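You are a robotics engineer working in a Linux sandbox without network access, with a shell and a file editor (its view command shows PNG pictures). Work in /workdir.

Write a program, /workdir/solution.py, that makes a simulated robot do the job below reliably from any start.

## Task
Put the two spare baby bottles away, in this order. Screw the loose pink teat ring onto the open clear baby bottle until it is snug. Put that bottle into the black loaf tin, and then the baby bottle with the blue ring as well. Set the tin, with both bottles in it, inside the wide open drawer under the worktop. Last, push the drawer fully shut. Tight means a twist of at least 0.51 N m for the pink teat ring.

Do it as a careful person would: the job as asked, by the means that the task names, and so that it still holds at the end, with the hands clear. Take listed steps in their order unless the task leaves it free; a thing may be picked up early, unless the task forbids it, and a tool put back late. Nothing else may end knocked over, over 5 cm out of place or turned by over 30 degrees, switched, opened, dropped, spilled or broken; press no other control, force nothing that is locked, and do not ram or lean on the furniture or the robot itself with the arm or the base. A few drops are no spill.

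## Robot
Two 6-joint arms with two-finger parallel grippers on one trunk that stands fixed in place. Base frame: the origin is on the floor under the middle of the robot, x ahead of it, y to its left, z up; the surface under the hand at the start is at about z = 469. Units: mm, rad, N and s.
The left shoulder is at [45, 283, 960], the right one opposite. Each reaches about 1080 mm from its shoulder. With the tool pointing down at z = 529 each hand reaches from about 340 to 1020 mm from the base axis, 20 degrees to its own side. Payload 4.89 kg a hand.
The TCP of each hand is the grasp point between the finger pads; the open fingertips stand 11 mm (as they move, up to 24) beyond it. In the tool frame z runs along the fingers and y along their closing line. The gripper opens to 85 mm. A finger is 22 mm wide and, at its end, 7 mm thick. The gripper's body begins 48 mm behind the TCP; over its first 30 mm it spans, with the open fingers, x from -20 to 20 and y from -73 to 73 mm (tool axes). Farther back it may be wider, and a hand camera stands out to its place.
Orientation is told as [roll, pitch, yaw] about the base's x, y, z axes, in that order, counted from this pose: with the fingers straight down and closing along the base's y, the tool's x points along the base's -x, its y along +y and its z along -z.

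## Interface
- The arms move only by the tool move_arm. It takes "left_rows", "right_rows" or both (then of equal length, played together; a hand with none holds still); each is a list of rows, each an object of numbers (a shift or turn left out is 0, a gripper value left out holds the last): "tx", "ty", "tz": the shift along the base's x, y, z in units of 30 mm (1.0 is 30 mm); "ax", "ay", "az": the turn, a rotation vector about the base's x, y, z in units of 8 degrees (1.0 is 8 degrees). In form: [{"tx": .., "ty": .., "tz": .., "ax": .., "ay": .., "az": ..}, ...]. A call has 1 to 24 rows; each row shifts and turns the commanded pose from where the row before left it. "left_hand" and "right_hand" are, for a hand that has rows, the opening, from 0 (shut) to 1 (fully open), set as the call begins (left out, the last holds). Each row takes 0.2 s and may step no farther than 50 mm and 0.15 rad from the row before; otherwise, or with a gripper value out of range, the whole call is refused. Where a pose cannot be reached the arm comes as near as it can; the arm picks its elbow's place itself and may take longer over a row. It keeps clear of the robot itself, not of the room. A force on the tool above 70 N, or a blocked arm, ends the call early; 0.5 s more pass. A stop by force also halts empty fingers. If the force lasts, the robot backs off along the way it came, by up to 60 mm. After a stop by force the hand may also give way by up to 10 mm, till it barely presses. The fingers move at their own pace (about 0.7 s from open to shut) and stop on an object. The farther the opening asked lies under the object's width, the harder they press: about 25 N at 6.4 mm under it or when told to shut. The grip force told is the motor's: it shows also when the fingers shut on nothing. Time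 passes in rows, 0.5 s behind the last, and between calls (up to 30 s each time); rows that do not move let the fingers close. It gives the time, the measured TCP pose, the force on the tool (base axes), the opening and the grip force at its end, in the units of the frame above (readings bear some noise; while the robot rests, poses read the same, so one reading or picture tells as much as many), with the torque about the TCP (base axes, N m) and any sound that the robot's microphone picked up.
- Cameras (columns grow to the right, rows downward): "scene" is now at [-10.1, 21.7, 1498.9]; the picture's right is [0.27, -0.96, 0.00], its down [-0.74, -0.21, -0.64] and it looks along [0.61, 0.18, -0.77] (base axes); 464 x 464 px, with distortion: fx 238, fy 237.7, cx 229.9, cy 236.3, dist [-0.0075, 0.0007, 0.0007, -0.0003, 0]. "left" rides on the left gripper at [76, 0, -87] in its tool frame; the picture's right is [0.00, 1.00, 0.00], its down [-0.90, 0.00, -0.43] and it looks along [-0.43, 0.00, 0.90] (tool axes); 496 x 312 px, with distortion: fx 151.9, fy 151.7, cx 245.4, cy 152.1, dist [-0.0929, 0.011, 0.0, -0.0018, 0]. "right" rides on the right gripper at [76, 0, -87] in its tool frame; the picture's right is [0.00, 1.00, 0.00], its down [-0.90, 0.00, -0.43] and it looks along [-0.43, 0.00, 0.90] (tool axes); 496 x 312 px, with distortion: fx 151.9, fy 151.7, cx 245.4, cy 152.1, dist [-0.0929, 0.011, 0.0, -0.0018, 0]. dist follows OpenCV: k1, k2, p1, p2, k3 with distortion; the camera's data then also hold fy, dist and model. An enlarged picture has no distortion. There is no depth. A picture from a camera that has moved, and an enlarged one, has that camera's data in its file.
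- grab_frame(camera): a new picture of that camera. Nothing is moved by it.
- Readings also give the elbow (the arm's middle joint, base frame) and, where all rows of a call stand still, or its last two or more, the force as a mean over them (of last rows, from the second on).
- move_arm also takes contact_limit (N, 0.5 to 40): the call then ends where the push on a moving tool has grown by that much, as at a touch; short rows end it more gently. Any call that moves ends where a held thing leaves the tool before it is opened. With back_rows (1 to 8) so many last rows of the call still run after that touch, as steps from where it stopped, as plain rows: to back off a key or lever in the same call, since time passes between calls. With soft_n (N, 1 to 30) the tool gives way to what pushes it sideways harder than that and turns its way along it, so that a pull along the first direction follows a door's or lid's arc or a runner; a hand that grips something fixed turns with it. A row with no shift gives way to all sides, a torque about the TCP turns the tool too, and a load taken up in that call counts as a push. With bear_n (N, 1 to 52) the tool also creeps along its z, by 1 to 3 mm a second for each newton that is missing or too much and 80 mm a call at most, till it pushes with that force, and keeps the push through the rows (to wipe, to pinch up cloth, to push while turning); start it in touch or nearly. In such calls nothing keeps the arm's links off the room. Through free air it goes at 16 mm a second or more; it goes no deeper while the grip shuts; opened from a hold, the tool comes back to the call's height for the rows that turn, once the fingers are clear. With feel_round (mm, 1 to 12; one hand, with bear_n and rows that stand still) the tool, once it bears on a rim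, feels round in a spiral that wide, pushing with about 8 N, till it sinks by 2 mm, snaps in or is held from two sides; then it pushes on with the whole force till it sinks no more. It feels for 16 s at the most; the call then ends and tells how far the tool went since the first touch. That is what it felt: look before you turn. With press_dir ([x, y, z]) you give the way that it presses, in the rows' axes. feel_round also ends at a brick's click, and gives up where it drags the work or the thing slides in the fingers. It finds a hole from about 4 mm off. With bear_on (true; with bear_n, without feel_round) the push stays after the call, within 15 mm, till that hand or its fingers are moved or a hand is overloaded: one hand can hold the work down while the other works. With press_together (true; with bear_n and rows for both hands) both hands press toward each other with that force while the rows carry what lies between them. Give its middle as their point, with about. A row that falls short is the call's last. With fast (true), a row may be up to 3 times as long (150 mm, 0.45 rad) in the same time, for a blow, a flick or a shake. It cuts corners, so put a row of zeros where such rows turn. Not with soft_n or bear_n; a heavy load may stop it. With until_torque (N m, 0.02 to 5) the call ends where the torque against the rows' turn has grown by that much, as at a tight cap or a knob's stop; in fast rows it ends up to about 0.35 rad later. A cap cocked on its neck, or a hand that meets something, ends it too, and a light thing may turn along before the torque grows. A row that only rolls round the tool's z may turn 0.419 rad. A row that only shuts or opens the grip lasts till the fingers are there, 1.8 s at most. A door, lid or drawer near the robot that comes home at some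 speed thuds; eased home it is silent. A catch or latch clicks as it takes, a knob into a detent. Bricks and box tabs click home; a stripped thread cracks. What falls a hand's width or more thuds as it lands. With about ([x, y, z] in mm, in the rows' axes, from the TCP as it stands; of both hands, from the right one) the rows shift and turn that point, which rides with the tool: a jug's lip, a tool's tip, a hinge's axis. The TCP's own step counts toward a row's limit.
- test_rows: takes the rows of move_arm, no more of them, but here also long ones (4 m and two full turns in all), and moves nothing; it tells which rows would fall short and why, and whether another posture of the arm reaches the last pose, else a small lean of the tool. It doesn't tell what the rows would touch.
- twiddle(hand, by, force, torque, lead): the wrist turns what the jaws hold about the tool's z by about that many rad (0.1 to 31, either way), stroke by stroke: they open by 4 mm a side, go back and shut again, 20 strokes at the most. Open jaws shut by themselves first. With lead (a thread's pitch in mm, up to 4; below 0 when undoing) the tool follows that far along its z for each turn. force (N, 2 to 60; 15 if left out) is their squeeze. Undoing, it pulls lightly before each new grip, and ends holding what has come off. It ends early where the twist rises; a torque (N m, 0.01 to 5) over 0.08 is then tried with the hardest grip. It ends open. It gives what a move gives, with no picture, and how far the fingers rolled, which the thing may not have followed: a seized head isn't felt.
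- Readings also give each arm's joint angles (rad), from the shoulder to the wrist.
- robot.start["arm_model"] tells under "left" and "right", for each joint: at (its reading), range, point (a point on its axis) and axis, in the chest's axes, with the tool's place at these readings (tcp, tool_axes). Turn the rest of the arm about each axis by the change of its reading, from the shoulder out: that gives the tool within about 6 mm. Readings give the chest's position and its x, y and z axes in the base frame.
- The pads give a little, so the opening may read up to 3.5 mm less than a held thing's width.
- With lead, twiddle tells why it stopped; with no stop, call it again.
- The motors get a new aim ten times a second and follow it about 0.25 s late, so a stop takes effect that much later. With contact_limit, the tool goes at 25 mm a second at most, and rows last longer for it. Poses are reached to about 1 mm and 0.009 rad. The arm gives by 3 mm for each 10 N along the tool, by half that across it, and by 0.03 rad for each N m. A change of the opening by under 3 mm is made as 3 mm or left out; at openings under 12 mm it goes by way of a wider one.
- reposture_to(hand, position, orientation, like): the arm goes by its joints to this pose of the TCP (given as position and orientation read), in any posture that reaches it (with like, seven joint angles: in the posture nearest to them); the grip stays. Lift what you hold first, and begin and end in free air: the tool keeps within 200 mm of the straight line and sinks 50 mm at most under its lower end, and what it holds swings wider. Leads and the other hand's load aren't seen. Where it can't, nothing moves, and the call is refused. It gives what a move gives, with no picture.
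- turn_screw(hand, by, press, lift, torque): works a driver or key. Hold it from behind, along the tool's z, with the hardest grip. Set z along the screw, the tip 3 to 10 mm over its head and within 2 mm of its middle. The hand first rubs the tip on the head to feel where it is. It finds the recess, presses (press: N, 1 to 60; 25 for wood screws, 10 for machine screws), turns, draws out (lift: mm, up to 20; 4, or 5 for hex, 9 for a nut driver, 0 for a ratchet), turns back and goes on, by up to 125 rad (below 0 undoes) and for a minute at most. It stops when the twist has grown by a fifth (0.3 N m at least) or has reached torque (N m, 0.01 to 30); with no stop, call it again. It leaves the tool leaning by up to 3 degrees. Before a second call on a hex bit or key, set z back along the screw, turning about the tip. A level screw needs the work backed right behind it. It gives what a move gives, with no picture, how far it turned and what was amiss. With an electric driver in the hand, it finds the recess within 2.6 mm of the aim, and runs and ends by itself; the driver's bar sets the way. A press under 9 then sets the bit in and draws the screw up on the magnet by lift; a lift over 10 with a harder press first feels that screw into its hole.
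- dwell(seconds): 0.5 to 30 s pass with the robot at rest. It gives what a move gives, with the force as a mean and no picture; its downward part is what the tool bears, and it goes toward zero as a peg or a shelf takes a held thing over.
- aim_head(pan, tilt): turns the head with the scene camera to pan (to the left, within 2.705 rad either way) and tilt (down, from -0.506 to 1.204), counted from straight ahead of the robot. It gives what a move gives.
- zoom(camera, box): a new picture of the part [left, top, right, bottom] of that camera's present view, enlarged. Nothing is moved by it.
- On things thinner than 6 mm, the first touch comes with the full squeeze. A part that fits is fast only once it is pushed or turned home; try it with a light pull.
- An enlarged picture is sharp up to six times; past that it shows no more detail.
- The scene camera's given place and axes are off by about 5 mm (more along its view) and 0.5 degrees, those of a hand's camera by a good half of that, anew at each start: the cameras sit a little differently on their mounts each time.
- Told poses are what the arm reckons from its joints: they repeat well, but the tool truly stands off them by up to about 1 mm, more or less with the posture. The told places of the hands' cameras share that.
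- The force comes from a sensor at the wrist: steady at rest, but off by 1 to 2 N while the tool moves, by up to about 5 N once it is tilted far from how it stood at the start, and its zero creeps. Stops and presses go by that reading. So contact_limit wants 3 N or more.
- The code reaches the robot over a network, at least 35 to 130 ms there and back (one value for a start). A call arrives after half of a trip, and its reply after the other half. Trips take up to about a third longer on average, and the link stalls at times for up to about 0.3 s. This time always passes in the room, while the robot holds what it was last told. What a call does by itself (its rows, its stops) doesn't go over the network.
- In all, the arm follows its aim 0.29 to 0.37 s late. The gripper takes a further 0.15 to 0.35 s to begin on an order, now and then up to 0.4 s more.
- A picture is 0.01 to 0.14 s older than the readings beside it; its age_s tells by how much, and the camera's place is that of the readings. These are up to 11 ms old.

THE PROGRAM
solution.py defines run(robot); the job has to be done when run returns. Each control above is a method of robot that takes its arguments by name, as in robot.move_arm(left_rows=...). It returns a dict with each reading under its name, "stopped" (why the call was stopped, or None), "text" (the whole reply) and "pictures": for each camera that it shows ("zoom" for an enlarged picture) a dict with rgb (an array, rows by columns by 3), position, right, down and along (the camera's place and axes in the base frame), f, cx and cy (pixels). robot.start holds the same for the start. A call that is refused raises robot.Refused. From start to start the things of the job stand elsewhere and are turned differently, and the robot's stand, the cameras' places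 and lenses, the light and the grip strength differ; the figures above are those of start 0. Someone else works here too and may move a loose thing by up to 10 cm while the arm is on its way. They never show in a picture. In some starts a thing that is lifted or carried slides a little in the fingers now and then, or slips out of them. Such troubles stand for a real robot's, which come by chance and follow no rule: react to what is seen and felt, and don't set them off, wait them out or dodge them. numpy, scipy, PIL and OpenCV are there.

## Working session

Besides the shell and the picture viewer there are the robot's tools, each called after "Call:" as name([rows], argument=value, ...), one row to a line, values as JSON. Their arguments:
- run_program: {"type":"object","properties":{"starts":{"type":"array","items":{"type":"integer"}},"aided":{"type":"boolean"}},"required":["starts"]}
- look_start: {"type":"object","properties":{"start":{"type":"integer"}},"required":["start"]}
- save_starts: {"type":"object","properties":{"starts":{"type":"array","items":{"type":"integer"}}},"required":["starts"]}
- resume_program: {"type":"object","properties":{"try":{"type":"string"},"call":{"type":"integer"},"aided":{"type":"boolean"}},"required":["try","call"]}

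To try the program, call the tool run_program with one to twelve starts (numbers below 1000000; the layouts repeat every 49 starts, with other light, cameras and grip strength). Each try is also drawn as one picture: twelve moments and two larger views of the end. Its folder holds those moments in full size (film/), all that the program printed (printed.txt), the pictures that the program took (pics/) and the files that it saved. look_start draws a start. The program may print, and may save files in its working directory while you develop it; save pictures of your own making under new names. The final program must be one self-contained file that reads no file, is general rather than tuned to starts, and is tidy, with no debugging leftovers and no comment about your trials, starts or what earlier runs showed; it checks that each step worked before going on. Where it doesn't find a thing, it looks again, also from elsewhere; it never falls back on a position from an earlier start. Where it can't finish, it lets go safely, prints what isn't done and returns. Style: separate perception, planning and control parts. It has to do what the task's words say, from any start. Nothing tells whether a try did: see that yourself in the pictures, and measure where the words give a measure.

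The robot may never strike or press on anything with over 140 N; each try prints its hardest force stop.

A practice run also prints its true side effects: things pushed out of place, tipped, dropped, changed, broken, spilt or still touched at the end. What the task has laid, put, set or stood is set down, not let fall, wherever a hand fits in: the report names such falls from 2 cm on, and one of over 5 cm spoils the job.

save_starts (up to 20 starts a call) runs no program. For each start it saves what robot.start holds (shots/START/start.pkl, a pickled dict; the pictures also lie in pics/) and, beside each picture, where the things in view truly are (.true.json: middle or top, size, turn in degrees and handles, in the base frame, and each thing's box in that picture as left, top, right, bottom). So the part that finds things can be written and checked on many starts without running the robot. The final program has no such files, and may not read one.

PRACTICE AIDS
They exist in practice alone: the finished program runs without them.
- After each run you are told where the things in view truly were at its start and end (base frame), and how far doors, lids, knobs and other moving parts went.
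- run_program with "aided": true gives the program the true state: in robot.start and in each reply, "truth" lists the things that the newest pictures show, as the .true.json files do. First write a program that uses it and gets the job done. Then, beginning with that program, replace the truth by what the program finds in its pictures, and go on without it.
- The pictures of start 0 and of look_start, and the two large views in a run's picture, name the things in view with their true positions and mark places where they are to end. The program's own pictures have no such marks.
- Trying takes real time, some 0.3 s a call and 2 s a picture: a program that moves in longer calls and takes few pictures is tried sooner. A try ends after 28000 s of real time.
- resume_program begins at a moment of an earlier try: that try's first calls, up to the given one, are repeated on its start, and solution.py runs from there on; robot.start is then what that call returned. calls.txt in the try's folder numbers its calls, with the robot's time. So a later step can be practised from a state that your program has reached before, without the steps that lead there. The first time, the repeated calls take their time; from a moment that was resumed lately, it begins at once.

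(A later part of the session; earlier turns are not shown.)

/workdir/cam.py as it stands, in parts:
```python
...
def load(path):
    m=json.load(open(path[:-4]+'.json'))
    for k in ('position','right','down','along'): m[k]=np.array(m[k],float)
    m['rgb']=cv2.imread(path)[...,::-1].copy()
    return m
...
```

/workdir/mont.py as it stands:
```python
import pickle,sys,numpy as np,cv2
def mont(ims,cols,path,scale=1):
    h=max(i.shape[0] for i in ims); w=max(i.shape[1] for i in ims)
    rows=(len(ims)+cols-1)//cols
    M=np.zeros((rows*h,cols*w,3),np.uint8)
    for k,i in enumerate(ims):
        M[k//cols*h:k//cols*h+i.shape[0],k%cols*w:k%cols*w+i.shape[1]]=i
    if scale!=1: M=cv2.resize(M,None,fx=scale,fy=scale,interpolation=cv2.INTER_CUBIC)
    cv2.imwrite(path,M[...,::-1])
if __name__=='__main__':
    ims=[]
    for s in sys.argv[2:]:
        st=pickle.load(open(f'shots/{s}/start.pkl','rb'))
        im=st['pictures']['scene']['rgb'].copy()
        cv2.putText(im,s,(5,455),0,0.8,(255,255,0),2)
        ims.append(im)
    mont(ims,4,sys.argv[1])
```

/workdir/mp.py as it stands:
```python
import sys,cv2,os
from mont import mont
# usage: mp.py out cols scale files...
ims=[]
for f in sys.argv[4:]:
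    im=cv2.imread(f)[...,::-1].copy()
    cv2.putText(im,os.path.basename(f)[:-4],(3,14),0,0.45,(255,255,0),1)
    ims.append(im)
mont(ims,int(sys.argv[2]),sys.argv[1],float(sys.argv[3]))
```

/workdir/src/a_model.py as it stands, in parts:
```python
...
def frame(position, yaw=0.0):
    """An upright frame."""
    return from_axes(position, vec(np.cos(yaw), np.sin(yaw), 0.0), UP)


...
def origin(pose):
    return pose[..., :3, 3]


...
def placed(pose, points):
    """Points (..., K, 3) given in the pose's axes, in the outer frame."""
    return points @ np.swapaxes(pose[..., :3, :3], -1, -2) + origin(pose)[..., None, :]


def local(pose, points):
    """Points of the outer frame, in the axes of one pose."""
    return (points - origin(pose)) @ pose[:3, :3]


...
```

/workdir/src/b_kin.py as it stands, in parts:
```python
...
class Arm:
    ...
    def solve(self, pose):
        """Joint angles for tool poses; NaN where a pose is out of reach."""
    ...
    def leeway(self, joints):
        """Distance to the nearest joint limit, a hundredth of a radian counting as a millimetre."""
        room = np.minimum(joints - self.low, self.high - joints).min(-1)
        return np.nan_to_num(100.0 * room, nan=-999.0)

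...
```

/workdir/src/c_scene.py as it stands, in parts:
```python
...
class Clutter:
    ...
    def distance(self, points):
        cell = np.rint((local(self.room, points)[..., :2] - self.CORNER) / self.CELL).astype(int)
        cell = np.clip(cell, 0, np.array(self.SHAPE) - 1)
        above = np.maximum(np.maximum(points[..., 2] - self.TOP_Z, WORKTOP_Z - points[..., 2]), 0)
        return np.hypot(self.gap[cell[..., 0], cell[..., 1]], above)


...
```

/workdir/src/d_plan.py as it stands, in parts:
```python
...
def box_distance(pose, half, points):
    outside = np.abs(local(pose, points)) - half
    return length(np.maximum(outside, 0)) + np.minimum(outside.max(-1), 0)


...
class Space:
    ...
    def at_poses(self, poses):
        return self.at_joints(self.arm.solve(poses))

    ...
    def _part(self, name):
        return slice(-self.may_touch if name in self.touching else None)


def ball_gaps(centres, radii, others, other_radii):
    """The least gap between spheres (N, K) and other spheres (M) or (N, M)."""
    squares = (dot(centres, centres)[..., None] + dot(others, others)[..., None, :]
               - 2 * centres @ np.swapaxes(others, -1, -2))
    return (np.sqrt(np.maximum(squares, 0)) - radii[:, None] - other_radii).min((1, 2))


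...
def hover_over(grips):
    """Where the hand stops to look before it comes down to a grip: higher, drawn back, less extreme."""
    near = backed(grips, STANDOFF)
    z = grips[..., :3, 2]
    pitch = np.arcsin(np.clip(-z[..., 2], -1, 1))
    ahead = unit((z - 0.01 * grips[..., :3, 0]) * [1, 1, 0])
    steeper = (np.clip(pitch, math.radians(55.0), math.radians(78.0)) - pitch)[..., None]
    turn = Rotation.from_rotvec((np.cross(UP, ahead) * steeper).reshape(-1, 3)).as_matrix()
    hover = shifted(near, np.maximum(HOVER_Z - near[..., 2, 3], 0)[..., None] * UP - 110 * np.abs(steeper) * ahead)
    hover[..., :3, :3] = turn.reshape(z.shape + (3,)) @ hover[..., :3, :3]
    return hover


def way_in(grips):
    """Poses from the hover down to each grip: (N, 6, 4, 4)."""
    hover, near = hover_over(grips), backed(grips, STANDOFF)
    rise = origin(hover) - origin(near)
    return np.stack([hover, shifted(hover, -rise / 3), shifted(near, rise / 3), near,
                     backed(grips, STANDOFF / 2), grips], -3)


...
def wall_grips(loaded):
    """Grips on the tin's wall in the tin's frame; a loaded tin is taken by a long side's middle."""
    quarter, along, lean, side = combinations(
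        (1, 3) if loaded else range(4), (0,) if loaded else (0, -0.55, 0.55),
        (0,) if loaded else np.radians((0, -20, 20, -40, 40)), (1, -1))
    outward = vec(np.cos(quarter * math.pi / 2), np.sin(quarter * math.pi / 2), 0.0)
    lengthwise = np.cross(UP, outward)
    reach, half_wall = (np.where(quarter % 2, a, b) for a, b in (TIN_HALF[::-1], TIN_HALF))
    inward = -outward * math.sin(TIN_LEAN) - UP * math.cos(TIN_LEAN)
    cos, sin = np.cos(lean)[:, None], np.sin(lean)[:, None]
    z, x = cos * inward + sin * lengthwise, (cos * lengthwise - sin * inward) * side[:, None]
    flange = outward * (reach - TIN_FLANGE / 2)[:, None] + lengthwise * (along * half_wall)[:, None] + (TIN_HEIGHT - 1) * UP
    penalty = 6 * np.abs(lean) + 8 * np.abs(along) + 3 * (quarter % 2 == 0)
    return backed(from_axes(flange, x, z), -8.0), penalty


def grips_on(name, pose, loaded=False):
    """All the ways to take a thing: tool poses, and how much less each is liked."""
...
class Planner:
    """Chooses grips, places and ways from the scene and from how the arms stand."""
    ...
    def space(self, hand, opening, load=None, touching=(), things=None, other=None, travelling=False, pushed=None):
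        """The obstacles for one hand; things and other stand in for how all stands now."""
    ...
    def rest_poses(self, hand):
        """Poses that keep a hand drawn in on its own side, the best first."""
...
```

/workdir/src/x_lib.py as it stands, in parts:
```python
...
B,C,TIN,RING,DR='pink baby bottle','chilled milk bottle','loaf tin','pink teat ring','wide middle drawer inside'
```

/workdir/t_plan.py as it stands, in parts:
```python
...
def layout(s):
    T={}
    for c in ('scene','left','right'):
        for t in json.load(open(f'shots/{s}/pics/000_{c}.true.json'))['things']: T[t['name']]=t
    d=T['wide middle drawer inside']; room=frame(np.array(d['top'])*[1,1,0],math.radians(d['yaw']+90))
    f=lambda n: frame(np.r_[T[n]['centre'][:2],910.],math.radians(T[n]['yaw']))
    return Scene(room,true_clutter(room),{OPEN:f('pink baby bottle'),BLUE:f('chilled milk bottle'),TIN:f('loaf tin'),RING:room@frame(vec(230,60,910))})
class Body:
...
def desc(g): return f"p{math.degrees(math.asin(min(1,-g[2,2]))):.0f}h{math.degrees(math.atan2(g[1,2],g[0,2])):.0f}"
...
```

```bash
cd /workdir && sed -n 330,620p src/d_plan.py; cat t_plan.py t_d.py
```

```text
        bearing = math.atan2(*(target - arm.base)[1::-1])
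        heading, far, steep = combinations(bearing + np.radians(np.arange(-60, 61, 10.0)),
                                           distance * np.array([1, 0.8, 1.25, 1.5, 1.9]), dip + np.radians([0, -10, 10, -20]))
        sight = vec(np.cos(heading) * np.cos(steep), np.sin(heading) * np.cos(steep), -np.sin(steep))
        poses = tool_frame(target - far[:, None] * sight, heading, steep + CAMERA_TILT - math.radians(17))
        poses = poses @ frame(-CAMERA_IN_TOOL)
        room = self.space(hand, FULL_OPENING, travelling=True).along(poses[:, None])
        value = (acceptable(room, 20) - 25 * np.abs(np.log(far / distance)) - 15 * np.abs(steep - dip)
                 - 5 * np.abs(wrap(heading - yaw_of(self.scene.room))))
        return [poses[k] for k in np.argsort(-value)[:4] if np.isfinite(value[k])]

    def rest_poses(self, hand):
        """Poses that keep a hand drawn in on its own side, the best first."""
        arm = self.arms[hand]
        outward, far, high = combinations(np.radians(np.arange(-10, 71, 10.0)), (380, 440), (1200, 1270, 1340))
        heading = -arm.sense * outward
        poses = tool_frame(arm.base * [1, 1, 0] + vec(far * np.cos(heading), far * np.sin(heading), high),
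                           heading, np.full(len(far), math.pi / 2))
        room = self.space(hand, FULL_OPENING, travelling=True).at_poses(poses)
        value = acceptable(np.minimum(room, 70), 20) - 30 * np.abs(outward - 0.4) - 0.05 * high
        return [poses[k] for k in np.argsort(-value)[:4] if np.isfinite(value[k])]

    # ---- taking and setting down

    def contents(self, name):
        """The things that ride in the named one."""
        return [other for other in (PINK, BLUE) if name == TIN and self.scene.in_tin(other)]

    def load_of(self, name, grip):
        """Spheres that cover a gripped thing and what is in it, in tool axes."""
        return np.vstack([moved_spheres(np.linalg.inv(grip) @ self.scene.things[part], thing_spheres(part))
                          for part in [name] + self.contents(name)])

    def carrying_space(self, hand, name, grip):
        return self.space(hand, JAWS[name][1], load=self.load_of(name, grip), touching=("worktop", "drawer floor"),
                          things=self.without(name, *self.contents(name)))

    def taking_room(self, hand, name, grips, things=None):
        return self.space(hand, JAWS[name][0], touching=(name, "worktop"), things=things).along(way_in(grips))

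    def lifts(self, name, goal):
        """How high a thing rises at the start, and how high it arrives over its goal."""
        if goal[2, 3] < DRAWER_TOP_Z:
            return LIFT, WORKTOP_Z + LIFT - goal[2, 3]
        if name == TIN:
            return 5.0, 5.0
        return tuple(LIFT_OVER_TIN if self.scene.over_tin(pose) else LIFT for pose in (self.scene.things[name], goal))

    def placings(self, hand, name, grip, goals, costs, wanted=3):
        """The best ways to set a gripped thing at one of the goals, as (value, goal, turn)."""
        start = self.scene.things[name]
        if name == TIN:
            index, half_turns = combinations(np.arange(len(goals)), (-2, -1, 0, 1, 2))
            turn = wrap(yaw_of(goals)[index] - yaw_of(start)) + math.pi * half_turns
        else:
            index, turn = combinations(np.arange(len(goals)), np.radians(np.arange(-90, 91, 10.0)))
        ends = frame(origin(goals)[index], yaw_of(start) + turn)
        tools = ends @ np.linalg.inv(start) @ grip
        arm = self.arms[hand]
        joints, first = arm.solve(tools), arm.solve(grip)
        swing = arm.sense * (joints[:, 0] - first[0]) - turn
        unwound = np.abs(np.nan_to_num(arm.sense * (joints[:, 5] - first[5]) - swing)) < 2.5
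        cost = np.where(unwound, costs[index] + 3 * np.abs(turn), np.inf)
        carrying, rise = self.carrying_space(hand, name, grip), self.lifts(name, goals[0])[1]
        leaving = self.space(hand, JAWS[name][0], touching=("worktop", "drawer floor"),
                             things=self.without(name, *self.contents(name)))
        lowest = rise if self.scene.over_tin(goals[0]) and name != TIN else 0.0
        heights = np.linspace(lowest, rise, 2 + int((rise - lowest) / 50))
        values = {}

        def evaluate(chosen):
            down = shifted(tools[chosen, None], heights[:, None] * UP)
            room = np.minimum(carrying.along(down), leaving.along(self.way_out(tools[chosen])))
            values.update(zip(chosen, acceptable(room) - cost[chosen]))
            return [values[k] for k in chosen]

        bounds = acceptable(np.minimum(arm.leeway(joints), ENOUGH_ROOM)) - cost
        return [(values[k], ends[k], turn[k]) for k in best_first(bounds, evaluate, wanted, chunk=40, budget=600)]

    @staticmethod
    def way_out(grips):
        """Poses from each released grip back up to the hover."""
        way = way_in(grips)[..., ::-1, :, :]
        low = grips[..., 2, 3] < DRAWER_TOP_Z
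        rise = np.array([0.2, 0.45, 1.0])[:, None] * (HOVER_Z - way[low, 2:3, 2, 3])[..., None] * UP
        way[low, 3:] = shifted(way[low, 2:3], rise)
        return way

    def carry(self, hand, name, grip, goals, costs):
        """For a thing in this grip: the goal it will stand at and the way there, or None."""
        start = self.scene.things[name]
        for _, goal, turn in self.placings(hand, name, grip, goals, costs):
            way = self.carrying_way(self.carrying_space(hand, name, grip), np.linalg.inv(start) @ grip,
                                    start, goal, turn, self.lifts(name, goal))
            if way is not None:
                return goal, way
        return None

    def choose_grip(self, name, goals, costs):
        """The hand and grip that best bring a thing to one of the goals, or None."""
        grips, penalty = grips_on(name, self.scene.things[name], loaded=bool(self.contents(name)))
        hands = np.repeat(HANDS, len(grips))
        grips, penalty = np.concatenate([grips, grips]), np.tile(penalty, 2)
        room = np.concatenate([self.taking_room(hand, name, grips[hands == hand]) for hand in HANDS])
        twist = np.concatenate([np.abs(self.arms[hand].solve(grips[hands == hand])[:, 4:] - [math.pi / 2, 0]) @ [4, 1]
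                                for hand in HANDS])
        in_reach = np.concatenate([np.full(len(grips) // 2, length(origin(goals) - self.arms[hand].base).min() < 1100)
                                   for hand in HANDS])
        bounds = np.where(in_reach, acceptable(room) - penalty - np.nan_to_num(twist), -np.inf)

        def evaluate(chosen):
            found = [self.placings(hands[k], name, grips[k], goals, costs, wanted=1) for k in chosen]
            return [bounds[k] + best[0][0] - ENOUGH_ROOM + costs.min() if best else -np.inf for k, best in zip(chosen, found)]

        for k in best_first(bounds, evaluate, wanted=4, chunk=8, budget=120):
            if self.carry(hands[k], name, grips[k], goals, costs):
                return str(hands[k]), grips[k]
        return None

    # ---- places

    def free_spots(self, name, hands):
        """Free places near the worktop's edge that all these hands reach with ease, and their costs."""
        points = self.worktop_points((70, 100, 130, 170), 30.0)
        far = np.max([length(points - self.arms[hand].base) for hand in hands], 0)
        room = self.room_for(name, frame(points))
        cost = 0.1 * np.maximum(far - 750, 0) + 0.2 * np.maximum(90 - room, 0) + 0.01 * length(points - origin(self.scene.things[name]))
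        chosen = [k for k in np.argsort(cost) if room[k] > 40][:30]
        return frame(points[chosen]), cost[chosen]

    def slots(self, name):
        """The places in the tin that are left for a bottle, and their costs."""
        slots = self.scene.things[TIN] @ frame(vec([-TIN_SLOT, TIN_SLOT], 0.0, TIN_FLOOR_Z))
        for other in self.contents(TIN):
            if other != name:
                slots = slots[[np.argmax(length(origin(slots) - origin(self.scene.things[other])))]]
        return slots, np.zeros(len(slots))

    def drawer_places(self):
        """Places for the tin on the drawer's floor, and their costs."""
        u, v, yaw = combinations(np.arange(-130.0, 30.0, 25.0), np.arange(-240.0, 241.0, 60.0), np.radians(np.arange(0, 180, 15.0)))
        places = self.scene.room @ frame(vec(u, v, DRAWER_FLOOR_Z), yaw)
        corners = local(self.scene.room, placed(places, vec(*combinations((-1, 1), (-1, 1)), 0.0) * np.r_[TIN_HALF, 0]))
        inside = ((corners[..., 0].min(1) > PANEL_IN_U + 35) & (corners[..., 0].max(1) < UPPER_HANDLE_U - 35)
                  & (np.abs(corners[..., 1]).max(1) < DRAWER_HALF - 40))
        away = np.abs(v - local(self.scene.room, origin(self.scene.things[TIN]))[1])
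        return places[inside], (0.02 * np.abs(v) + 0.01 * away)[inside]

    def loading_room(self, places):
        """How well the tin, once filled, could be lifted from each of the places."""
        grips = wall_grips(loaded=True)[0]
        ways = way_in((places[:, None] @ grips).reshape(-1, 4, 4))
        ways = np.concatenate([ways, shifted(ways[:, -1:], LIFT * UP)], 1)
        room = [self.space(hand, JAWS[TIN][0], things=self.without(TIN, PINK, BLUE)).along(ways) for hand in HANDS]
        return np.max(room, 0).reshape(len(places), -1).max(1)

    def tin_stations(self):
        """Places near the tin where it can be filled and lifted with ease, and their costs."""
        tin = self.scene.things[TIN]
        points = self.worktop_points(np.arange(80, 300, 30), 40.0)
        index, yaw = combinations(np.arange(len(points)), yaw_of(tin) + np.radians(np.arange(-90, 90, 15.0)))
        places = frame(points[index], yaw)
        cost = 0.04 * length(origin(places) - origin(tin))
        room = self.room_for(TIN, places, ignored=self.contents(TIN))
        cost += 0.2 * np.maximum(80 - room, 0)
        chosen = best_first(np.where(room > 40, -cost, -np.inf), wanted=120,
                            evaluate=lambda k: np.where(self.loading_room(places[k]) >= ENOUGH_ROOM, -cost[k], -np.inf))
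        return places[chosen], cost[chosen]

    # ---- screwing

    @staticmethod
    def holds(spots, heading):
        return backed(tool_frame(spots + HOLD_HEIGHT * UP, heading, np.full(np.shape(heading), HOLD_PITCH)), 4.0)

    def sweep(self, hand, spots, z):
        """Upright tool poses over the spots, through half a turn of the wrist: (N, 5, 4, 4)."""
        arm = self.arms[hand]
        reach = (spots - arm.base)[..., :2]
        swing = np.arctan2(reach[..., 1], reach[..., 0]) - arm.sense * np.arcsin(np.minimum(arm.wrist_offset / length(reach), 1))
        heading = swing[..., None] + np.linspace(-math.pi / 2, math.pi / 2, 5)
        return tool_frame((spots * [1, 1, 0] + z * UP)[..., None, :], heading, np.full(heading.shape, math.pi / 2))

    def ring_grips(self, hand, things=None, other=None):
        """Upright grips on the loose ring with the room that each has, the best first."""
        foot = origin(self.scene.things[RING])
        grips = self.sweep(hand, foot, foot[2] + RING_GRIP_Z)
        grips = np.concatenate([grips, turned(grips[:-1], foot, math.pi / 8)])
        room = self.space(hand, JAWS[RING][0], touching=(RING, "worktop"), things=things, other=other).along(way_in(grips))
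        order = np.argsort(-(room - np.nan_to_num(np.abs(self.arms[hand].solve(grips)[:, 5]))))
        return grips[order], room[order]

    def choose_screwing(self, with_ring=True):
        """The best arrangement for screwing, with the bottle left where it is if that will do."""
        here = origin(self.scene.things[OPEN])
        spots = np.vstack([here, self.worktop_points((50, 65, 85, 110, 140), 25.0)])
        room = self.room_for(OPEN, frame(spots))
        depth = local(self.scene.room, spots)[:, 0] - WORKTOP_EDGE_U
        cost = 8 + 0.02 * length(spots - here) + 0.15 * np.maximum(90 - depth, 0) + 0.2 * np.maximum(80 - room, 0)
        cost = np.r_[0.0, np.where(room > 35, cost, np.inf)[1:]]
        index, heading = combinations(np.arange(len(spots)), HEADINGS)
        options = []
        for holder, screwer in (HANDS, HANDS[::-1]):
            tops = np.concatenate([self.sweep(screwer, spots, NECK_LOOK_Z),
                                   self.sweep(screwer, spots, WORKTOP_Z + RING_TIGHT_Z + RING_GRIP_Z)[:, ::-1]], 1)
            top_room = self.space(screwer, FULL_OPENING, things=self.without(OPEN, RING)).along(tops)
            holds = self.holds(spots[index], heading)
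            leeway = np.minimum(self.arms[holder].leeway(self.arms[holder].solve(holds)), top_room[index])
            facing = np.arctan2(*(spots - self.arms[holder].base).T[1::-1])
            price = cost[index] + 4 * np.abs(wrap(heading - facing[index]))
            values = {}

            def evaluate(chosen):
                least = np.minimum(leeway[chosen], self.holding_room(holder, holds[chosen]))
                for k, value in zip(chosen, least):
                    if value >= LEAST_ROOM:
                        value = min(value, self.sharing_room(holder, holds[k], screwer, tops[index[k]], spots[index[k]], with_ring))
                    values[k] = float(acceptable(value)) - price[k]
                return [values[k] for k in chosen]

            for k in best_first(acceptable(leeway) - price, evaluate, wanted=8, chunk=20, budget=500):
                options.append((values[k], Screwing(holder, screwer, spots[index[k]], holds[k], heading[k])))
        return [option for _, option in sorted(options, key=lambda pair: -pair[0])]

    def holding_room(self, hand, holds):
        """The room for the holding hand; its camera is meant to pass just over the worktop."""
        space = self.space(hand, FULL_OPENING, things=self.without(OPEN))
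        space.boxes = [(name, shifted(pose, -20 * UP) if name == "worktop" else pose, half) for name, pose, half in space.boxes]
        return space.along(way_in(holds))

    def sharing_room(self, holder, hold, screwer, tops, spot, with_ring):
        """The room that the screwing arm has beside the holding arm."""
        arm = self.arms[holder]
        joints = arm.solve(hold)
        links = np.column_stack(arm.links(joints)[1:])
        room = self.space(screwer, FULL_OPENING, things={}, other=links).along(tops[None])[0] + 10
        if with_ring:
            whole = np.column_stack(arm.spheres(joints, JAWS[OPEN][1]))
            room = min(room, self.ring_grips(screwer, {**self.scene.things, OPEN: frame(spot)}, whole)[1][0])
        return room

    # ---- the drawer

    def choose_push(self):
        """The push on the drawer's front that takes it farthest, or None."""
        scene, left = self.scene, DRAWER_TRAVEL - self.scene.pushed
        v, heading, pitch = combinations(np.arange(-420.0, 421.0, 60.0), np.radians(np.arange(-90, 91, 15.0)), np.radians([90, 75, 60, 48, 36]))
        keep = (np.abs(heading) < 0.8) | (pitch > 1.5)
        v, heading, pitch = v[keep], heading[keep], pitch[keep]
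        tools = tool_frame(np.zeros(3), heading, pitch)
        tips = placed(tools, vec(*combinations((-11, 11), (-7, 7)), tip_length(0)))
        height = np.interp(pitch, [0.9, 1.5], [660, 688])
        tools = scene.room @ shifted(tools, vec(PANEL_OUT_U + scene.pushed - tips[..., 0].max(1), v, height - tips[..., 2].mean(1)))
        inward = scene.room[:3, 0]
        strokes = np.linspace(0, left, 2 + int(left / 25))
        best, best_value = None, -np.inf
        for hand in HANDS:
            room = self.space(hand, 0.0, things={}, touching=("panel",)).along(self.way_to_push(tools))
            reached = np.where(room >= 15, 0.0, -np.inf)
            for stroke in strokes[1:]:
                going = np.flatnonzero(reached >= stroke - strokes[1] - 1)
                space = self.space(hand, 0.0, things={}, touching=("panel", "cupboards"), pushed=scene.pushed + stroke)
                now = space.at_poses(shifted(tools[going], stroke * inward))
                going, now = going[now >= 15], now[now >= 15]
                reached[going], room[going] = stroke, np.minimum(room[going], now)
            value = (0.1 * np.minimum(reached, 280) + 40 * (reached >= left - 1) + room
                     - 0.12 * np.abs(v) - 6 * np.abs(heading) + np.where(reached > 0, 0, -np.inf))
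            k = np.argmax(value)
            if value[k] > best_value:
                best, best_value = Push(hand, tools[k], reached[k]), value[k]
        return best

    def way_to_push(self, touches):
        """Poses from above down to just before the drawer's front."""
        inward, back = self.scene.room[:3, 0], -touches[..., :3, 2] * [1, 1, 0]
        steps = [(0.45, 230), (0.45, 140), (0.3, 60), (0.0, 0)]
        return np.stack([shifted(touches, 100 * share * back + rise * UP - 30 * inward) for share, rise in steps] + [touches], -3)


import sys,time,json,pickle
exec(''.join(open(f'src/{f}.py').read() for f in ('a_model','b_kin','c_scene','d_plan')))
def true_clutter(room):
    c=Clutter.cells(); u,v=c[...,0],c[...,1]
    return Clutter(room,((u>370)&(v>10)&(v<295))|((u>285)&(v>325))|((u>455)&(v<-850)))
def layout(s):
    T={}
    for c in ('scene','left','right'):
        for t in json.load(open(f'shots/{s}/pics/000_{c}.true.json'))['things']: T[t['name']]=t
    d=T['wide middle drawer inside']; room=frame(np.array(d['top'])*[1,1,0],math.radians(d['yaw']+90))
    f=lambda n: frame(np.r_[T[n]['centre'][:2],910.],math.radians(T[n]['yaw']))
    return Scene(room,true_clutter(room),{OPEN:f('pink baby bottle'),BLUE:f('chilled milk bottle'),TIN:f('loaf tin'),RING:room@frame(vec(230,60,910))})
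class Body:
    def __init__(s,st):
        s.arms={h:Arm(st['arm_model'][h],np.array(st['chest position'])) for h in HANDS}
        s.q={h:np.array(st[h+'_joint angles'])[REAL_JOINTS] for h in HANDS}
    def joints(s,h): return s.q[h]
    def opening(s,h): return 85.
def desc(g): return f"p{math.degrees(math.asin(min(1,-g[2,2]))):.0f}h{math.degrees(math.atan2(g[1,2],g[0,2])):.0f}"
def sim(s,jit=0):
    st=pickle.load(open(f'shots/{s}/start.pkl','rb')); sc=layout(s); b=Body(st); P=Planner(sc,b); out=[]
    if jit:
        rng=np.random.default_rng(jit*100+s); n=[OPEN,RING,BLUE,TIN][rng.integers(4)]
        for _ in range(100):
            a=rng.uniform(0,6.3); c=shifted(sc.things[n],vec(np.cos(a),np.sin(a),0)*rng.uniform(60,100))
            if P.room_for(n,c[None])[0]>28 and min(length(origin(c)-a.base) for a in b.arms.values())<1060: sc.things[n]=c; out.append('J:'+n); break
    uv=lambda p:'(%d,%d)'%tuple(local(sc.room,p)[:2])
    def go(h,p):
        w=P.free_way(h,p)
        if w is None: out.append('!NOWAY')
        b.q[h]=b.arms[h].solve(p)
    def rest(h): go(h,P.rest_poses(h)[0])
    def move(n,goals,costs):
        r=P.choose_grip(n,goals,costs) if len(goals) else None
        if not r: return False
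        h,g=r; goal,way=P.carry(h,n,g,goals,costs); go(h,hover_over(g))
        M=goal@np.linalg.inv(sc.things[n])
        out.append(f"{n[:4]}:{h[0]}{desc(g)} r{P.taking_room(h,n,g[None])[0]:.0f}/{P.placings(h,n,g,goals,costs)[0][0]+costs.min():.0f}>{uv(origin(goal))}n{len(way)}z{way[:,2,3].max()-g[2,3]:.0f}")
        for k in [n]+P.contents(n): sc.things[k]=M@sc.things[k]
        b.q[h]=b.arms[h].solve(P.way_out((M@g)[None])[0,-1]); rest(h); return True
    for h in HANDS: rest(h)
    for k in range(4):
        o=P.choose_screwing()
        if not o:
            o=P.choose_screwing(False)
            if not o: return out+['!NOSCREW']
            if not move(RING,*P.free_spots(RING,[o[0].screwer])): return out+['!NORING']
            continue
        if length(o[0].spot-origin(sc.things[OPEN]))<1: break
        if not move(OPEN,frame(np.array([x.spot for x in o])),np.arange(len(o))*.5) and not move(OPEN,*P.free_spots(OPEN,HANDS)): return out+['!NOMOVE']
    else: out.append('!LOOP')
    x=o[0]; go(x.holder,hover_over(x.hold)); hr=P.holding_room(x.holder,x.hold[None])[0]; b.q[x.holder]=b.arms[x.holder].solve(x.hold)
    out.append(f"scr:{x.screwer[0]}{uv(x.spot)}h{math.degrees(x.heading):.0f} r{hr:.0f}/{P.ring_grips(x.screwer)[1][0]:.0f}")
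    go(x.screwer,P.sweep(x.screwer,x.spot,NECK_LOOK_Z)[0]); rest(x.screwer); b.q[x.holder]=b.arms[x.holder].solve(hover_over(x.hold)); rest(x.holder)
    sc.things[PINK]=sc.things.pop(OPEN); del sc.things[RING]
    lr=P.loading_room(sc.things[TIN][None])[0]
    if lr<22:
        if not move(TIN,*P.tin_stations()): return out+['!NOSTATION']
    for n in (PINK,BLUE):
        if not move(n,*P.slots(n)):
            if not (move(n,*P.free_spots(n,HANDS)) and move(n,*P.slots(n))): return out+['!NOSLOT']
    if not move(TIN,*P.drawer_places()): return out+['!NODRAWER']
    while sc.pushed<419:
        p=P.choose_push()
        if p is None: return out+['!NOPUSH']
        go(p.hand,P.way_to_push(p.touch)[0]); out.append(f"push:{p.hand[0]}{desc(p.touch)}v{local(sc.room,origin(p.touch))[1]:.0f}+{p.stroke:.0f}"); sc.pushed+=p.stroke; rest(p.hand)
    return out
if __name__=='__main__':
    jit=int(sys.argv[1])
    for s in map(int,sys.argv[2:]):
        t=time.time(); o=sim(s,jit); print(s,f'{time.time()-t:.0f}s',' '.join(o),flush=True)
from t_plan import *
st=pickle.load(open(f'shots/22/start.pkl','rb')); sc=layout(22); b=Body(st); P=Planner(sc,b)
for h in HANDS: b.q[h]=b.arms[h].solve(P.rest_poses(h)[0])
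print({k:np.round(local(sc.room,origin(v))) for k,v in sc.things.items()},np.degrees(yaw_of(sc.things[TIN])-yaw_of(sc.room)))
sc.things[PINK]=sc.room@frame(vec(230,-99,910)); del sc.things[OPEN],sc.things[RING]
g,c=P.tin_stations(); print(len(g),[(np.round(local(sc.room,origin(x))[:2]),round(math.degrees(yaw_of(x)-yaw_of(sc.room)))) for x in g[:5]])
G,pen=grips_on(TIN,sc.things[TIN])
for h in HANDS:
    r=P.taking_room(h,TIN,G); k=np.argsort(-r)[:6]; print(h,np.round(r[k]),[desc(x) for x in G[k]],pen[k].round())
    for i in k[:3]:
        if r[i]>4: print([(round(v),round(t,2)) for v,e,t in P.placings(h,TIN,G[i],g,c)], P.carry(h,TIN,G[i],g,c) is not None, P.carrying_space(h,TIN,G[i]).at_poses(G[i][None]))
```

```bash
cd /workdir && cat > t_why.py <<'EOF'
from t_plan import *
def why(space,pose):
    j=space.arm.solve(pose)
    if space.arm.leeway(j)<=0: return 'unreach %.0f'%space.arm.leeway(j)
    pose,links,lr=space.arm.links(j[None])
    carried=placed(pose,space.carried[:,:3]); c=np.concatenate([links,carried],1); r=np.r_[lr,space.carried[:,3]]
    o={'lee':(float(space.arm.leeway(j)),-1)}
    g=(space.clutter.distance(c)-r)[0]; o['clutter']=(g.min(),g.argmin())
    for name,block,half in space.boxes:
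        p=space._part(name); g=(box_distance(block,half,c[:,p])-r[p])[0]; o[name]=(g.min(),g.argmin())
    for name,balls in space.balls:
        p=space._part(name); o[name]=(ball_gaps(c[:,p],r[p],balls[:,:3],balls[:,3])[0],-1)
    o['self']=(ball_gaps(carried,space.carried[:,3],links[:,:17],lr[:17])[0],-1)
    return ' '.join(f'{k}:{v[0]:.0f}#{v[1]}' for k,v in sorted(o.items(),key=lambda kv:kv[1][0])[:2])
if __name__=='__main__':
    st=pickle.load(open(f'shots/22/start.pkl','rb')); sc=layout(22); b=Body(st); P=Planner(sc,b)
    for h in HANDS: b.q[h]=b.arms[h].solve(P.rest_poses(h)[0])
    print({k:np.round(local(sc.room,origin(v))) for k,v in sc.things.items()}, {h:np.round(local(sc.room,b.arms[h].base)) for h in HANDS})
    sc.things[PINK]=sc.room@frame(vec(230,-99,910)); del sc.things[OPEN],sc.things[RING]
    G,pen=grips_on(TIN,sc.things[TIN])
    for h in HANDS:
        sp=P.space(h,40,touching=(TIN,'worktop'))
        r=sp.at_poses(G); k=np.argsort(-r)[:8]
        for i in k:
            print(h,desc(G[i]),np.round(local(sc.room,origin(G[i]))),'at grip %.0f'%r[i],[why(sp,p) for p in way_in(G[i][None])[0][[0,2,3,5]]])
EOF
python3 t_why.py
```

```text
{'open bottle': array([ 368., -100.,  910.]), 'blue bottle': array([ 257., -537.,  910.]), 'loaf tin': array([ 564., -167.,  910.]), 'pink ring': array([230.,  60., 910.])} {'left': array([-50., 575., 960.]), 'right': array([-644.,  -19.,  960.])}
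left p45h34 [ 500. -268.  973.] at grip -0 ['unreach -999', 'lee:32#-1 clutter:35#16', 'clutter:32#16 lee:36#-1', 'clutter:-0#15 lee:4#-1']
left p45h34 [ 471. -247.  973.] at grip -1 ['lee:9#-1 clutter:30#18', 'lee:4#-1 clutter:41#18', 'lee:3#-1 pink bottle:34#-1', 'unreach -1']
left p45h34 [ 500. -268.  973.] at grip -3 ['unreach -999', 'lee:2#-1 clutter:35#16', 'lee:1#-1 clutter:32#16', 'unreach -3']
left p61h-36 [664. -92. 972.] at grip -4 ['unreach -999', 'unreach -8', 'unreach -8', 'unreach -4']
left p61h-36 [635. -71. 972.] at grip -5 ['unreach -9', 'unreach -9', 'unreach -9', 'unreach -5']
left p61h-36 [605. -51. 972.] at grip -5 ['unreach -8', 'unreach -8', 'unreach -8', 'unreach -5']
left p45h34 [ 471. -247.  973.] at grip -7 ['lee:25#-1 clutter:30#18', 'clutter:41#18 lee:58#-1', 'pink bottle:34#-1 clutter:36#18', 'pink bottle:-7#-1 clutter:12#16']
left p61h54 [ 478. -187.  972.] at grip -21 ['unreach -999', 'unreach -999', 'clutter:-3#16 lee:17#-1', 'clutter:-21#15 lee:28#-1']
right p68h-80 [632. -70. 972.] at grip -999 ['unreach -999', 'unreach -999', 'unreach -999', 'unreach -999']
right p68h-80 [632. -70. 972.] at grip -999 ['unreach -999', 'unreach -999', 'unreach -999', 'unreach -999']
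right p61h-36 [635. -71. 972.] at grip -999 ['unreach -999', 'unreach -999', 'unreach -999', 'unreach -999']
right p61h-36 [635. -71. 972.] at grip -999 ['unreach -999', 'unreach -999', 'unreach -999', 'unreach -999']
right p61h-124 [630. -68. 972.] at grip -999 ['unreach -999', 'unreach -999', 'unreach -999', 'unreach -999']
right p61h-124 [630. -68. 972.] at grip -999 ['unreach -999', 'unreach -999', 'unreach -999', 'unreach -999']
right p45h-14 [637. -72. 973.] at grip -999 ['unreach -999', 'unreach -999', 'unreach -999', 'unreach -999']
right p45h-14 [637. -72. 973.] at grip -999 ['unreach -999', 'unreach -999', 'unreach -999', 'unreach -999']
```

```bash
cd /workdir && python3 mp.py view/s22.png 3 1.2 shots/22/pics/000_scene.png shots/22/pics/000_left.png shots/22/pics/000_right.png && python3 -c "
import json
for c in ('scene','left','right'):
    for t in json.load(open(f'shots/22/pics/000_{c}.true.json'))['things']: print(c,{k:v for k,v in t.items() if k not in ('box',)})
" | cut -c1-220 | head -40
```

```text
scene {'name': 'pink baby bottle', 'centre': [833.0, 239.0, 966.0], 'size': [60.0, 60.0, 112.0], 'yaw': 68.0, 'tilt': 0, 'foot_top_z': [910.0, 1022.0]}
scene {'name': 'chilled milk bottle', 'centre': [1064.0, -149.0, 966.0], 'size': [60.0, 60.0, 112.0], 'yaw': 52.0, 'tilt': 0, 'foot_top_z': [910.0, 1022.0]}
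scene {'name': 'loaf tin', 'centre': [1019.0, 330.0, 945.0], 'size': [250.0, 130.0, 70.0], 'yaw': 100.0, 'tilt': 0, 'foot_top_z': [910.0, 980.0]}
scene {'name': 'wide middle drawer inside', 'top': [502.0, 49.0, 469.0], 'size': [910.0, 448.0], 'yaw': -45.0}
scene {'name': 'wide middle drawer', 'centre': [455.0, 2.0, 519.0], 'handles': [[293.0, -160.0, 568.0]], 'moves': 'slides', 'axis': [-0.71, -0.71, 0.0], 'now': 420.0, 'shut_open': [0.0, 420.0]}
scene {'name': 'pink teat ring', 'centre': [622.0, 255.0, 935.0], 'size': [52.0, 51.0, 51.0], 'yaw': -45.0, 'tilt': 0, 'foot_top_z': [910.0, 961.0]}
scene {'name': 'banana', 'centre': [758.0, 451.0, 1087.0], 'corners': [[805.0, 527.0, 1084.0], [684.0, 419.0, 1083.0], [715.0, 405.0, 1091.0], [809.0, 496.0, 1088.0]], 'top_z': 1107.0}
scene {'name': 'wire fruit stand', 'centre': [739.0, 477.0, 1106.0], 'size': [268.0, 211.0, 394.0], 'yaw': -45.0, 'tilt': 0, 'foot_top_z': [909.0, 1303.0]}
scene {'name': 'banana', 'centre': [786.0, 416.0, 956.0], 'corners': [[833.0, 493.0, 953.0], [712.0, 384.0, 952.0], [742.0, 371.0, 961.0], [836.0, 461.0, 958.0]], 'top_z': 977.0}
left {'name': 'pink baby bottle', 'centre': [833.0, 239.0, 966.0], 'size': [60.0, 60.0, 112.0], 'yaw': 68.0, 'tilt': 0, 'foot_top_z': [910.0, 1022.0]}
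left {'name': 'chilled milk bottle', 'centre': [1064.0, -149.0, 966.0], 'size': [60.0, 60.0, 112.0], 'yaw': 52.0, 'tilt': 0, 'foot_top_z': [910.0, 1022.0]}
left {'name': 'loaf tin', 'centre': [1019.0, 330.0, 945.0], 'size': [250.0, 130.0, 70.0], 'yaw': 100.0, 'tilt': 0, 'foot_top_z': [910.0, 980.0]}
left {'name': 'wide middle drawer inside', 'top': [502.0, 49.0, 469.0], 'size': [910.0, 448.0], 'yaw': -45.0}
left {'name': 'wide middle drawer', 'centre': [455.0, 2.0, 519.0], 'handles': [[293.0, -160.0, 568.0]], 'moves': 'slides', 'axis': [-0.71, -0.71, 0.0], 'now': 420.0, 'shut_open': [0.0, 420.0]}
left {'name': 'pink teat ring', 'centre': [622.0, 255.0, 935.0], 'size': [52.0, 51.0, 51.0], 'yaw': -45.0, 'tilt': 0, 'foot_top_z': [910.0, 961.0]}
left {'name': 'banana', 'centre': [758.0, 451.0, 1087.0], 'corners': [[805.0, 527.0, 1084.0], [684.0, 419.0, 1083.0], [715.0, 405.0, 1091.0], [809.0, 496.0, 1088.0]], 'top_z': 1107.0}
left {'name': 'wire fruit stand', 'centre': [739.0, 477.0, 1106.0], 'size': [268.0, 211.0, 394.0], 'yaw': -45.0, 'tilt': 0, 'foot_top_z': [909.0, 1303.0]}
left {'name': 'banana', 'centre': [786.0, 416.0, 956.0], 'corners': [[833.0, 493.0, 953.0], [712.0, 384.0, 952.0], [742.0, 371.0, 961.0], [836.0, 461.0, 958.0]], 'top_z': 977.0}
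right {'name': 'pink baby bottle', 'centre': [833.0, 239.0, 966.0], 'size': [60.0, 60.0, 112.0], 'yaw': 68.0, 'tilt': 0, 'foot_top_z': [910.0, 1022.0]}
right {'name': 'chilled milk bottle', 'centre': [1064.0, -149.0, 966.0], 'size': [60.0, 60.0, 112.0], 'yaw': 52.0, 'tilt': 0, 'foot_top_z': [910.0, 1022.0]}
right {'name': 'loaf tin', 'centre': [1019.0, 330.0, 945.0], 'size': [250.0, 130.0, 70.0], 'yaw': 100.0, 'tilt': 0, 'foot_top_z': [910.0, 980.0]}
right {'name': 'wide middle drawer inside', 'top': [502.0, 49.0, 469.0], 'size': [910.0, 448.0], 'yaw': -45.0}
right {'name': 'wide middle drawer', 'centre': [455.0, 2.0, 519.0], 'handles': [[293.0, -160.0, 568.0]], 'moves': 'slides', 'axis': [-0.71, -0.71, 0.0], 'now': 420.0, 'shut_open': [0.0, 420.0]}
right {'name': 'pink teat ring', 'centre': [622.0, 255.0, 935.0], 'size': [52.0, 51.0, 51.0], 'yaw': -45.0, 'tilt': 0, 'foot_top_z': [910.0, 961.0]}
right {'name': 'banana', 'centre': [758.0, 451.0, 1087.0], 'corners': [[805.0, 527.0, 1084.0], [684.0, 419.0, 1083.0], [715.0, 405.0, 1091.0], [809.0, 496.0, 1088.0]], 'top_z': 1107.0}
right {'name': 'wire fruit stand', 'centre': [739.0, 477.0, 1106.0], 'size': [268.0, 211.0, 394.0], 'yaw': -45.0, 'tilt': 0, 'foot_top_z': [909.0, 1303.0]}
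right {'name': 'banana', 'centre': [786.0, 416.0, 956.0], 'corners': [[833.0, 493.0, 953.0], [712.0, 384.0, 952.0], [742.0, 371.0, 961.0], [836.0, 461.0, 958.0]], 'top_z': 977.0}
```

View /workdir/view/s22.png

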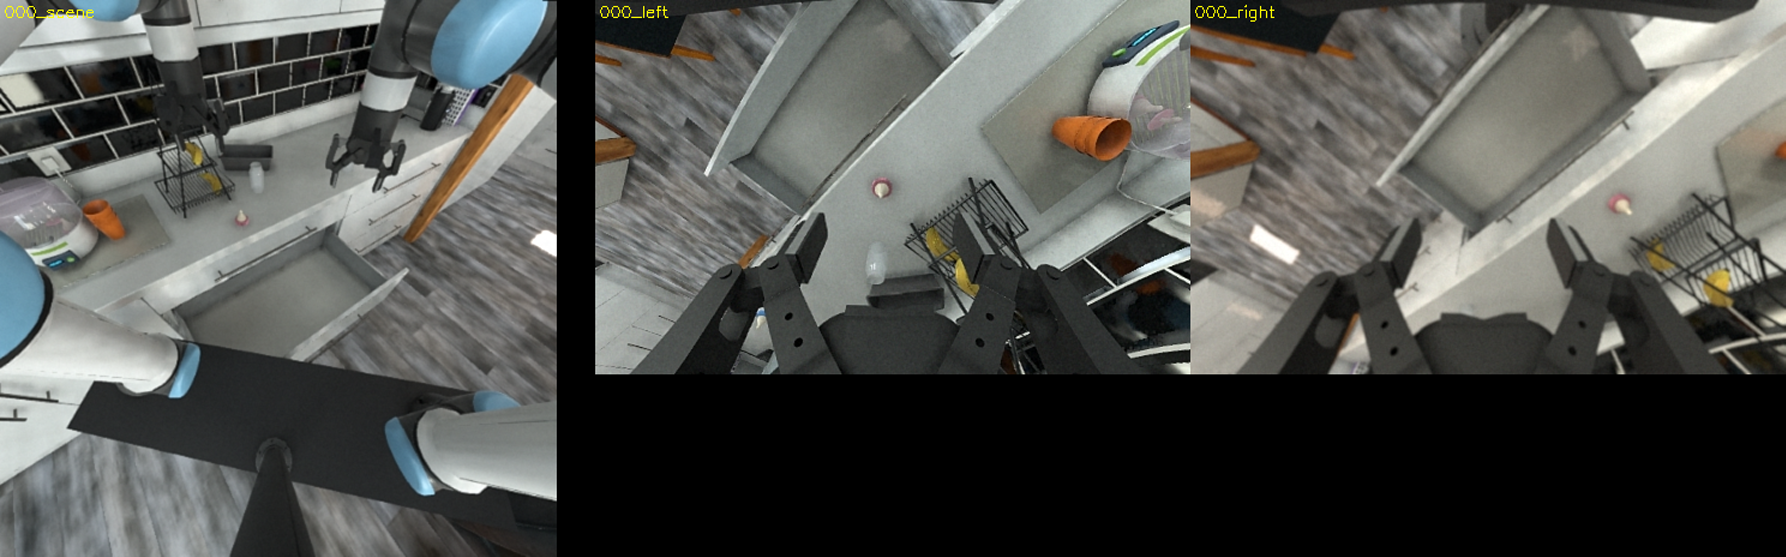

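```bash
cd /workdir && python3 - <<'EOF'
import re
s=open('src/d_plan.py').read()
s=s.replace("np.radians((0, -20, 20, -40, 40)), (1, -1))","np.radians((0, -20, 20, -38, 38, -50, 50)), (1, -1))")
s=s.replace("- 110 * np.abs(steeper) * ahead)","- 170 * np.abs(steeper) * ahead)")
open('src/d_plan.py','w').write(s)
EOF
python3 t_why.py | head -9 | cut -c1-250; python3 t_plan.py 0 22 36 45
```

```text
{'open bottle': array([ 368., -100.,  910.]), 'blue bottle': array([ 257., -537.,  910.]), 'loaf tin': array([ 564., -167.,  910.]), 'pink ring': array([230.,  60., 910.])} {'left': array([-50., 575., 960.]), 'right': array([-644.,  -19.,  960.])}
left p47h36 [ 471. -247.  973.] at grip 2 ['lee:21#-1 clutter:36#18', 'clutter:42#18 lee:52#-1', 'clutter:41#18 pink bottle:43#-1', 'pink bottle:2#-1 clutter:12#15']
left p47h36 [ 471. -247.  973.] at grip 1 ['lee:11#-1 clutter:36#18', 'lee:6#-1 clutter:42#18', 'lee:5#-1 clutter:41#18', 'lee:1#-1 pink bottle:2#-1']
left p61h-36 [664. -92. 972.] at grip -4 ['unreach -999', 'unreach -8', 'unreach -8', 'unreach -4']
left p37h27 [ 501. -269.  974.] at grip -5 ['lee:5#-1 clutter:19#18', 'unreach -8', 'unreach -8', 'unreach -5']
left p61h-36 [635. -71. 972.] at grip -5 ['unreach -9', 'unreach -9', 'unreach -9', 'unreach -5']
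left p61h-36 [605. -51. 972.] at grip -5 ['unreach -8', 'unreach -8', 'unreach -8', 'unreach -5']
left p37h27 [ 471. -248.  974.] at grip -6 ['lee:7#-1 clutter:23#18', 'unreach -6', 'unreach -8', 'unreach -6']
left p37h27 [ 501. -269.  974.] at grip -9 ['clutter:19#18 lee:41#-1', 'pink bottle:13#-1 clutter:30#18', 'pink bottle:-17#-1 clutter:29#18', 'pink bottle:-9#-1 clutter:2#15']Traceback (most recent call last):
  File "/workdir/t_plan.py", line 71, in <module>
    t=time.time(); o=sim(s,jit); print(s,f'{time.time()-t:.0f}s',' '.join(o),flush=True)
                     ~~~^^^^^^^
  File "/workdir/t_plan.py", line 58, in sim
    if not move(TIN,*P.tin_stations()): return out+['!NOSTATION']
           ~~~~^^^^^^^^^^^^^^^^^^^^^^^
  File "/workdir/t_plan.py", line 36, in move
    h,g=r; goal,way=P.carry(h,n,g,goals,costs); go(h,hover_over(g))
           ^^^^^^^^
TypeError: cannot unpack non-iterable NoneType object
```

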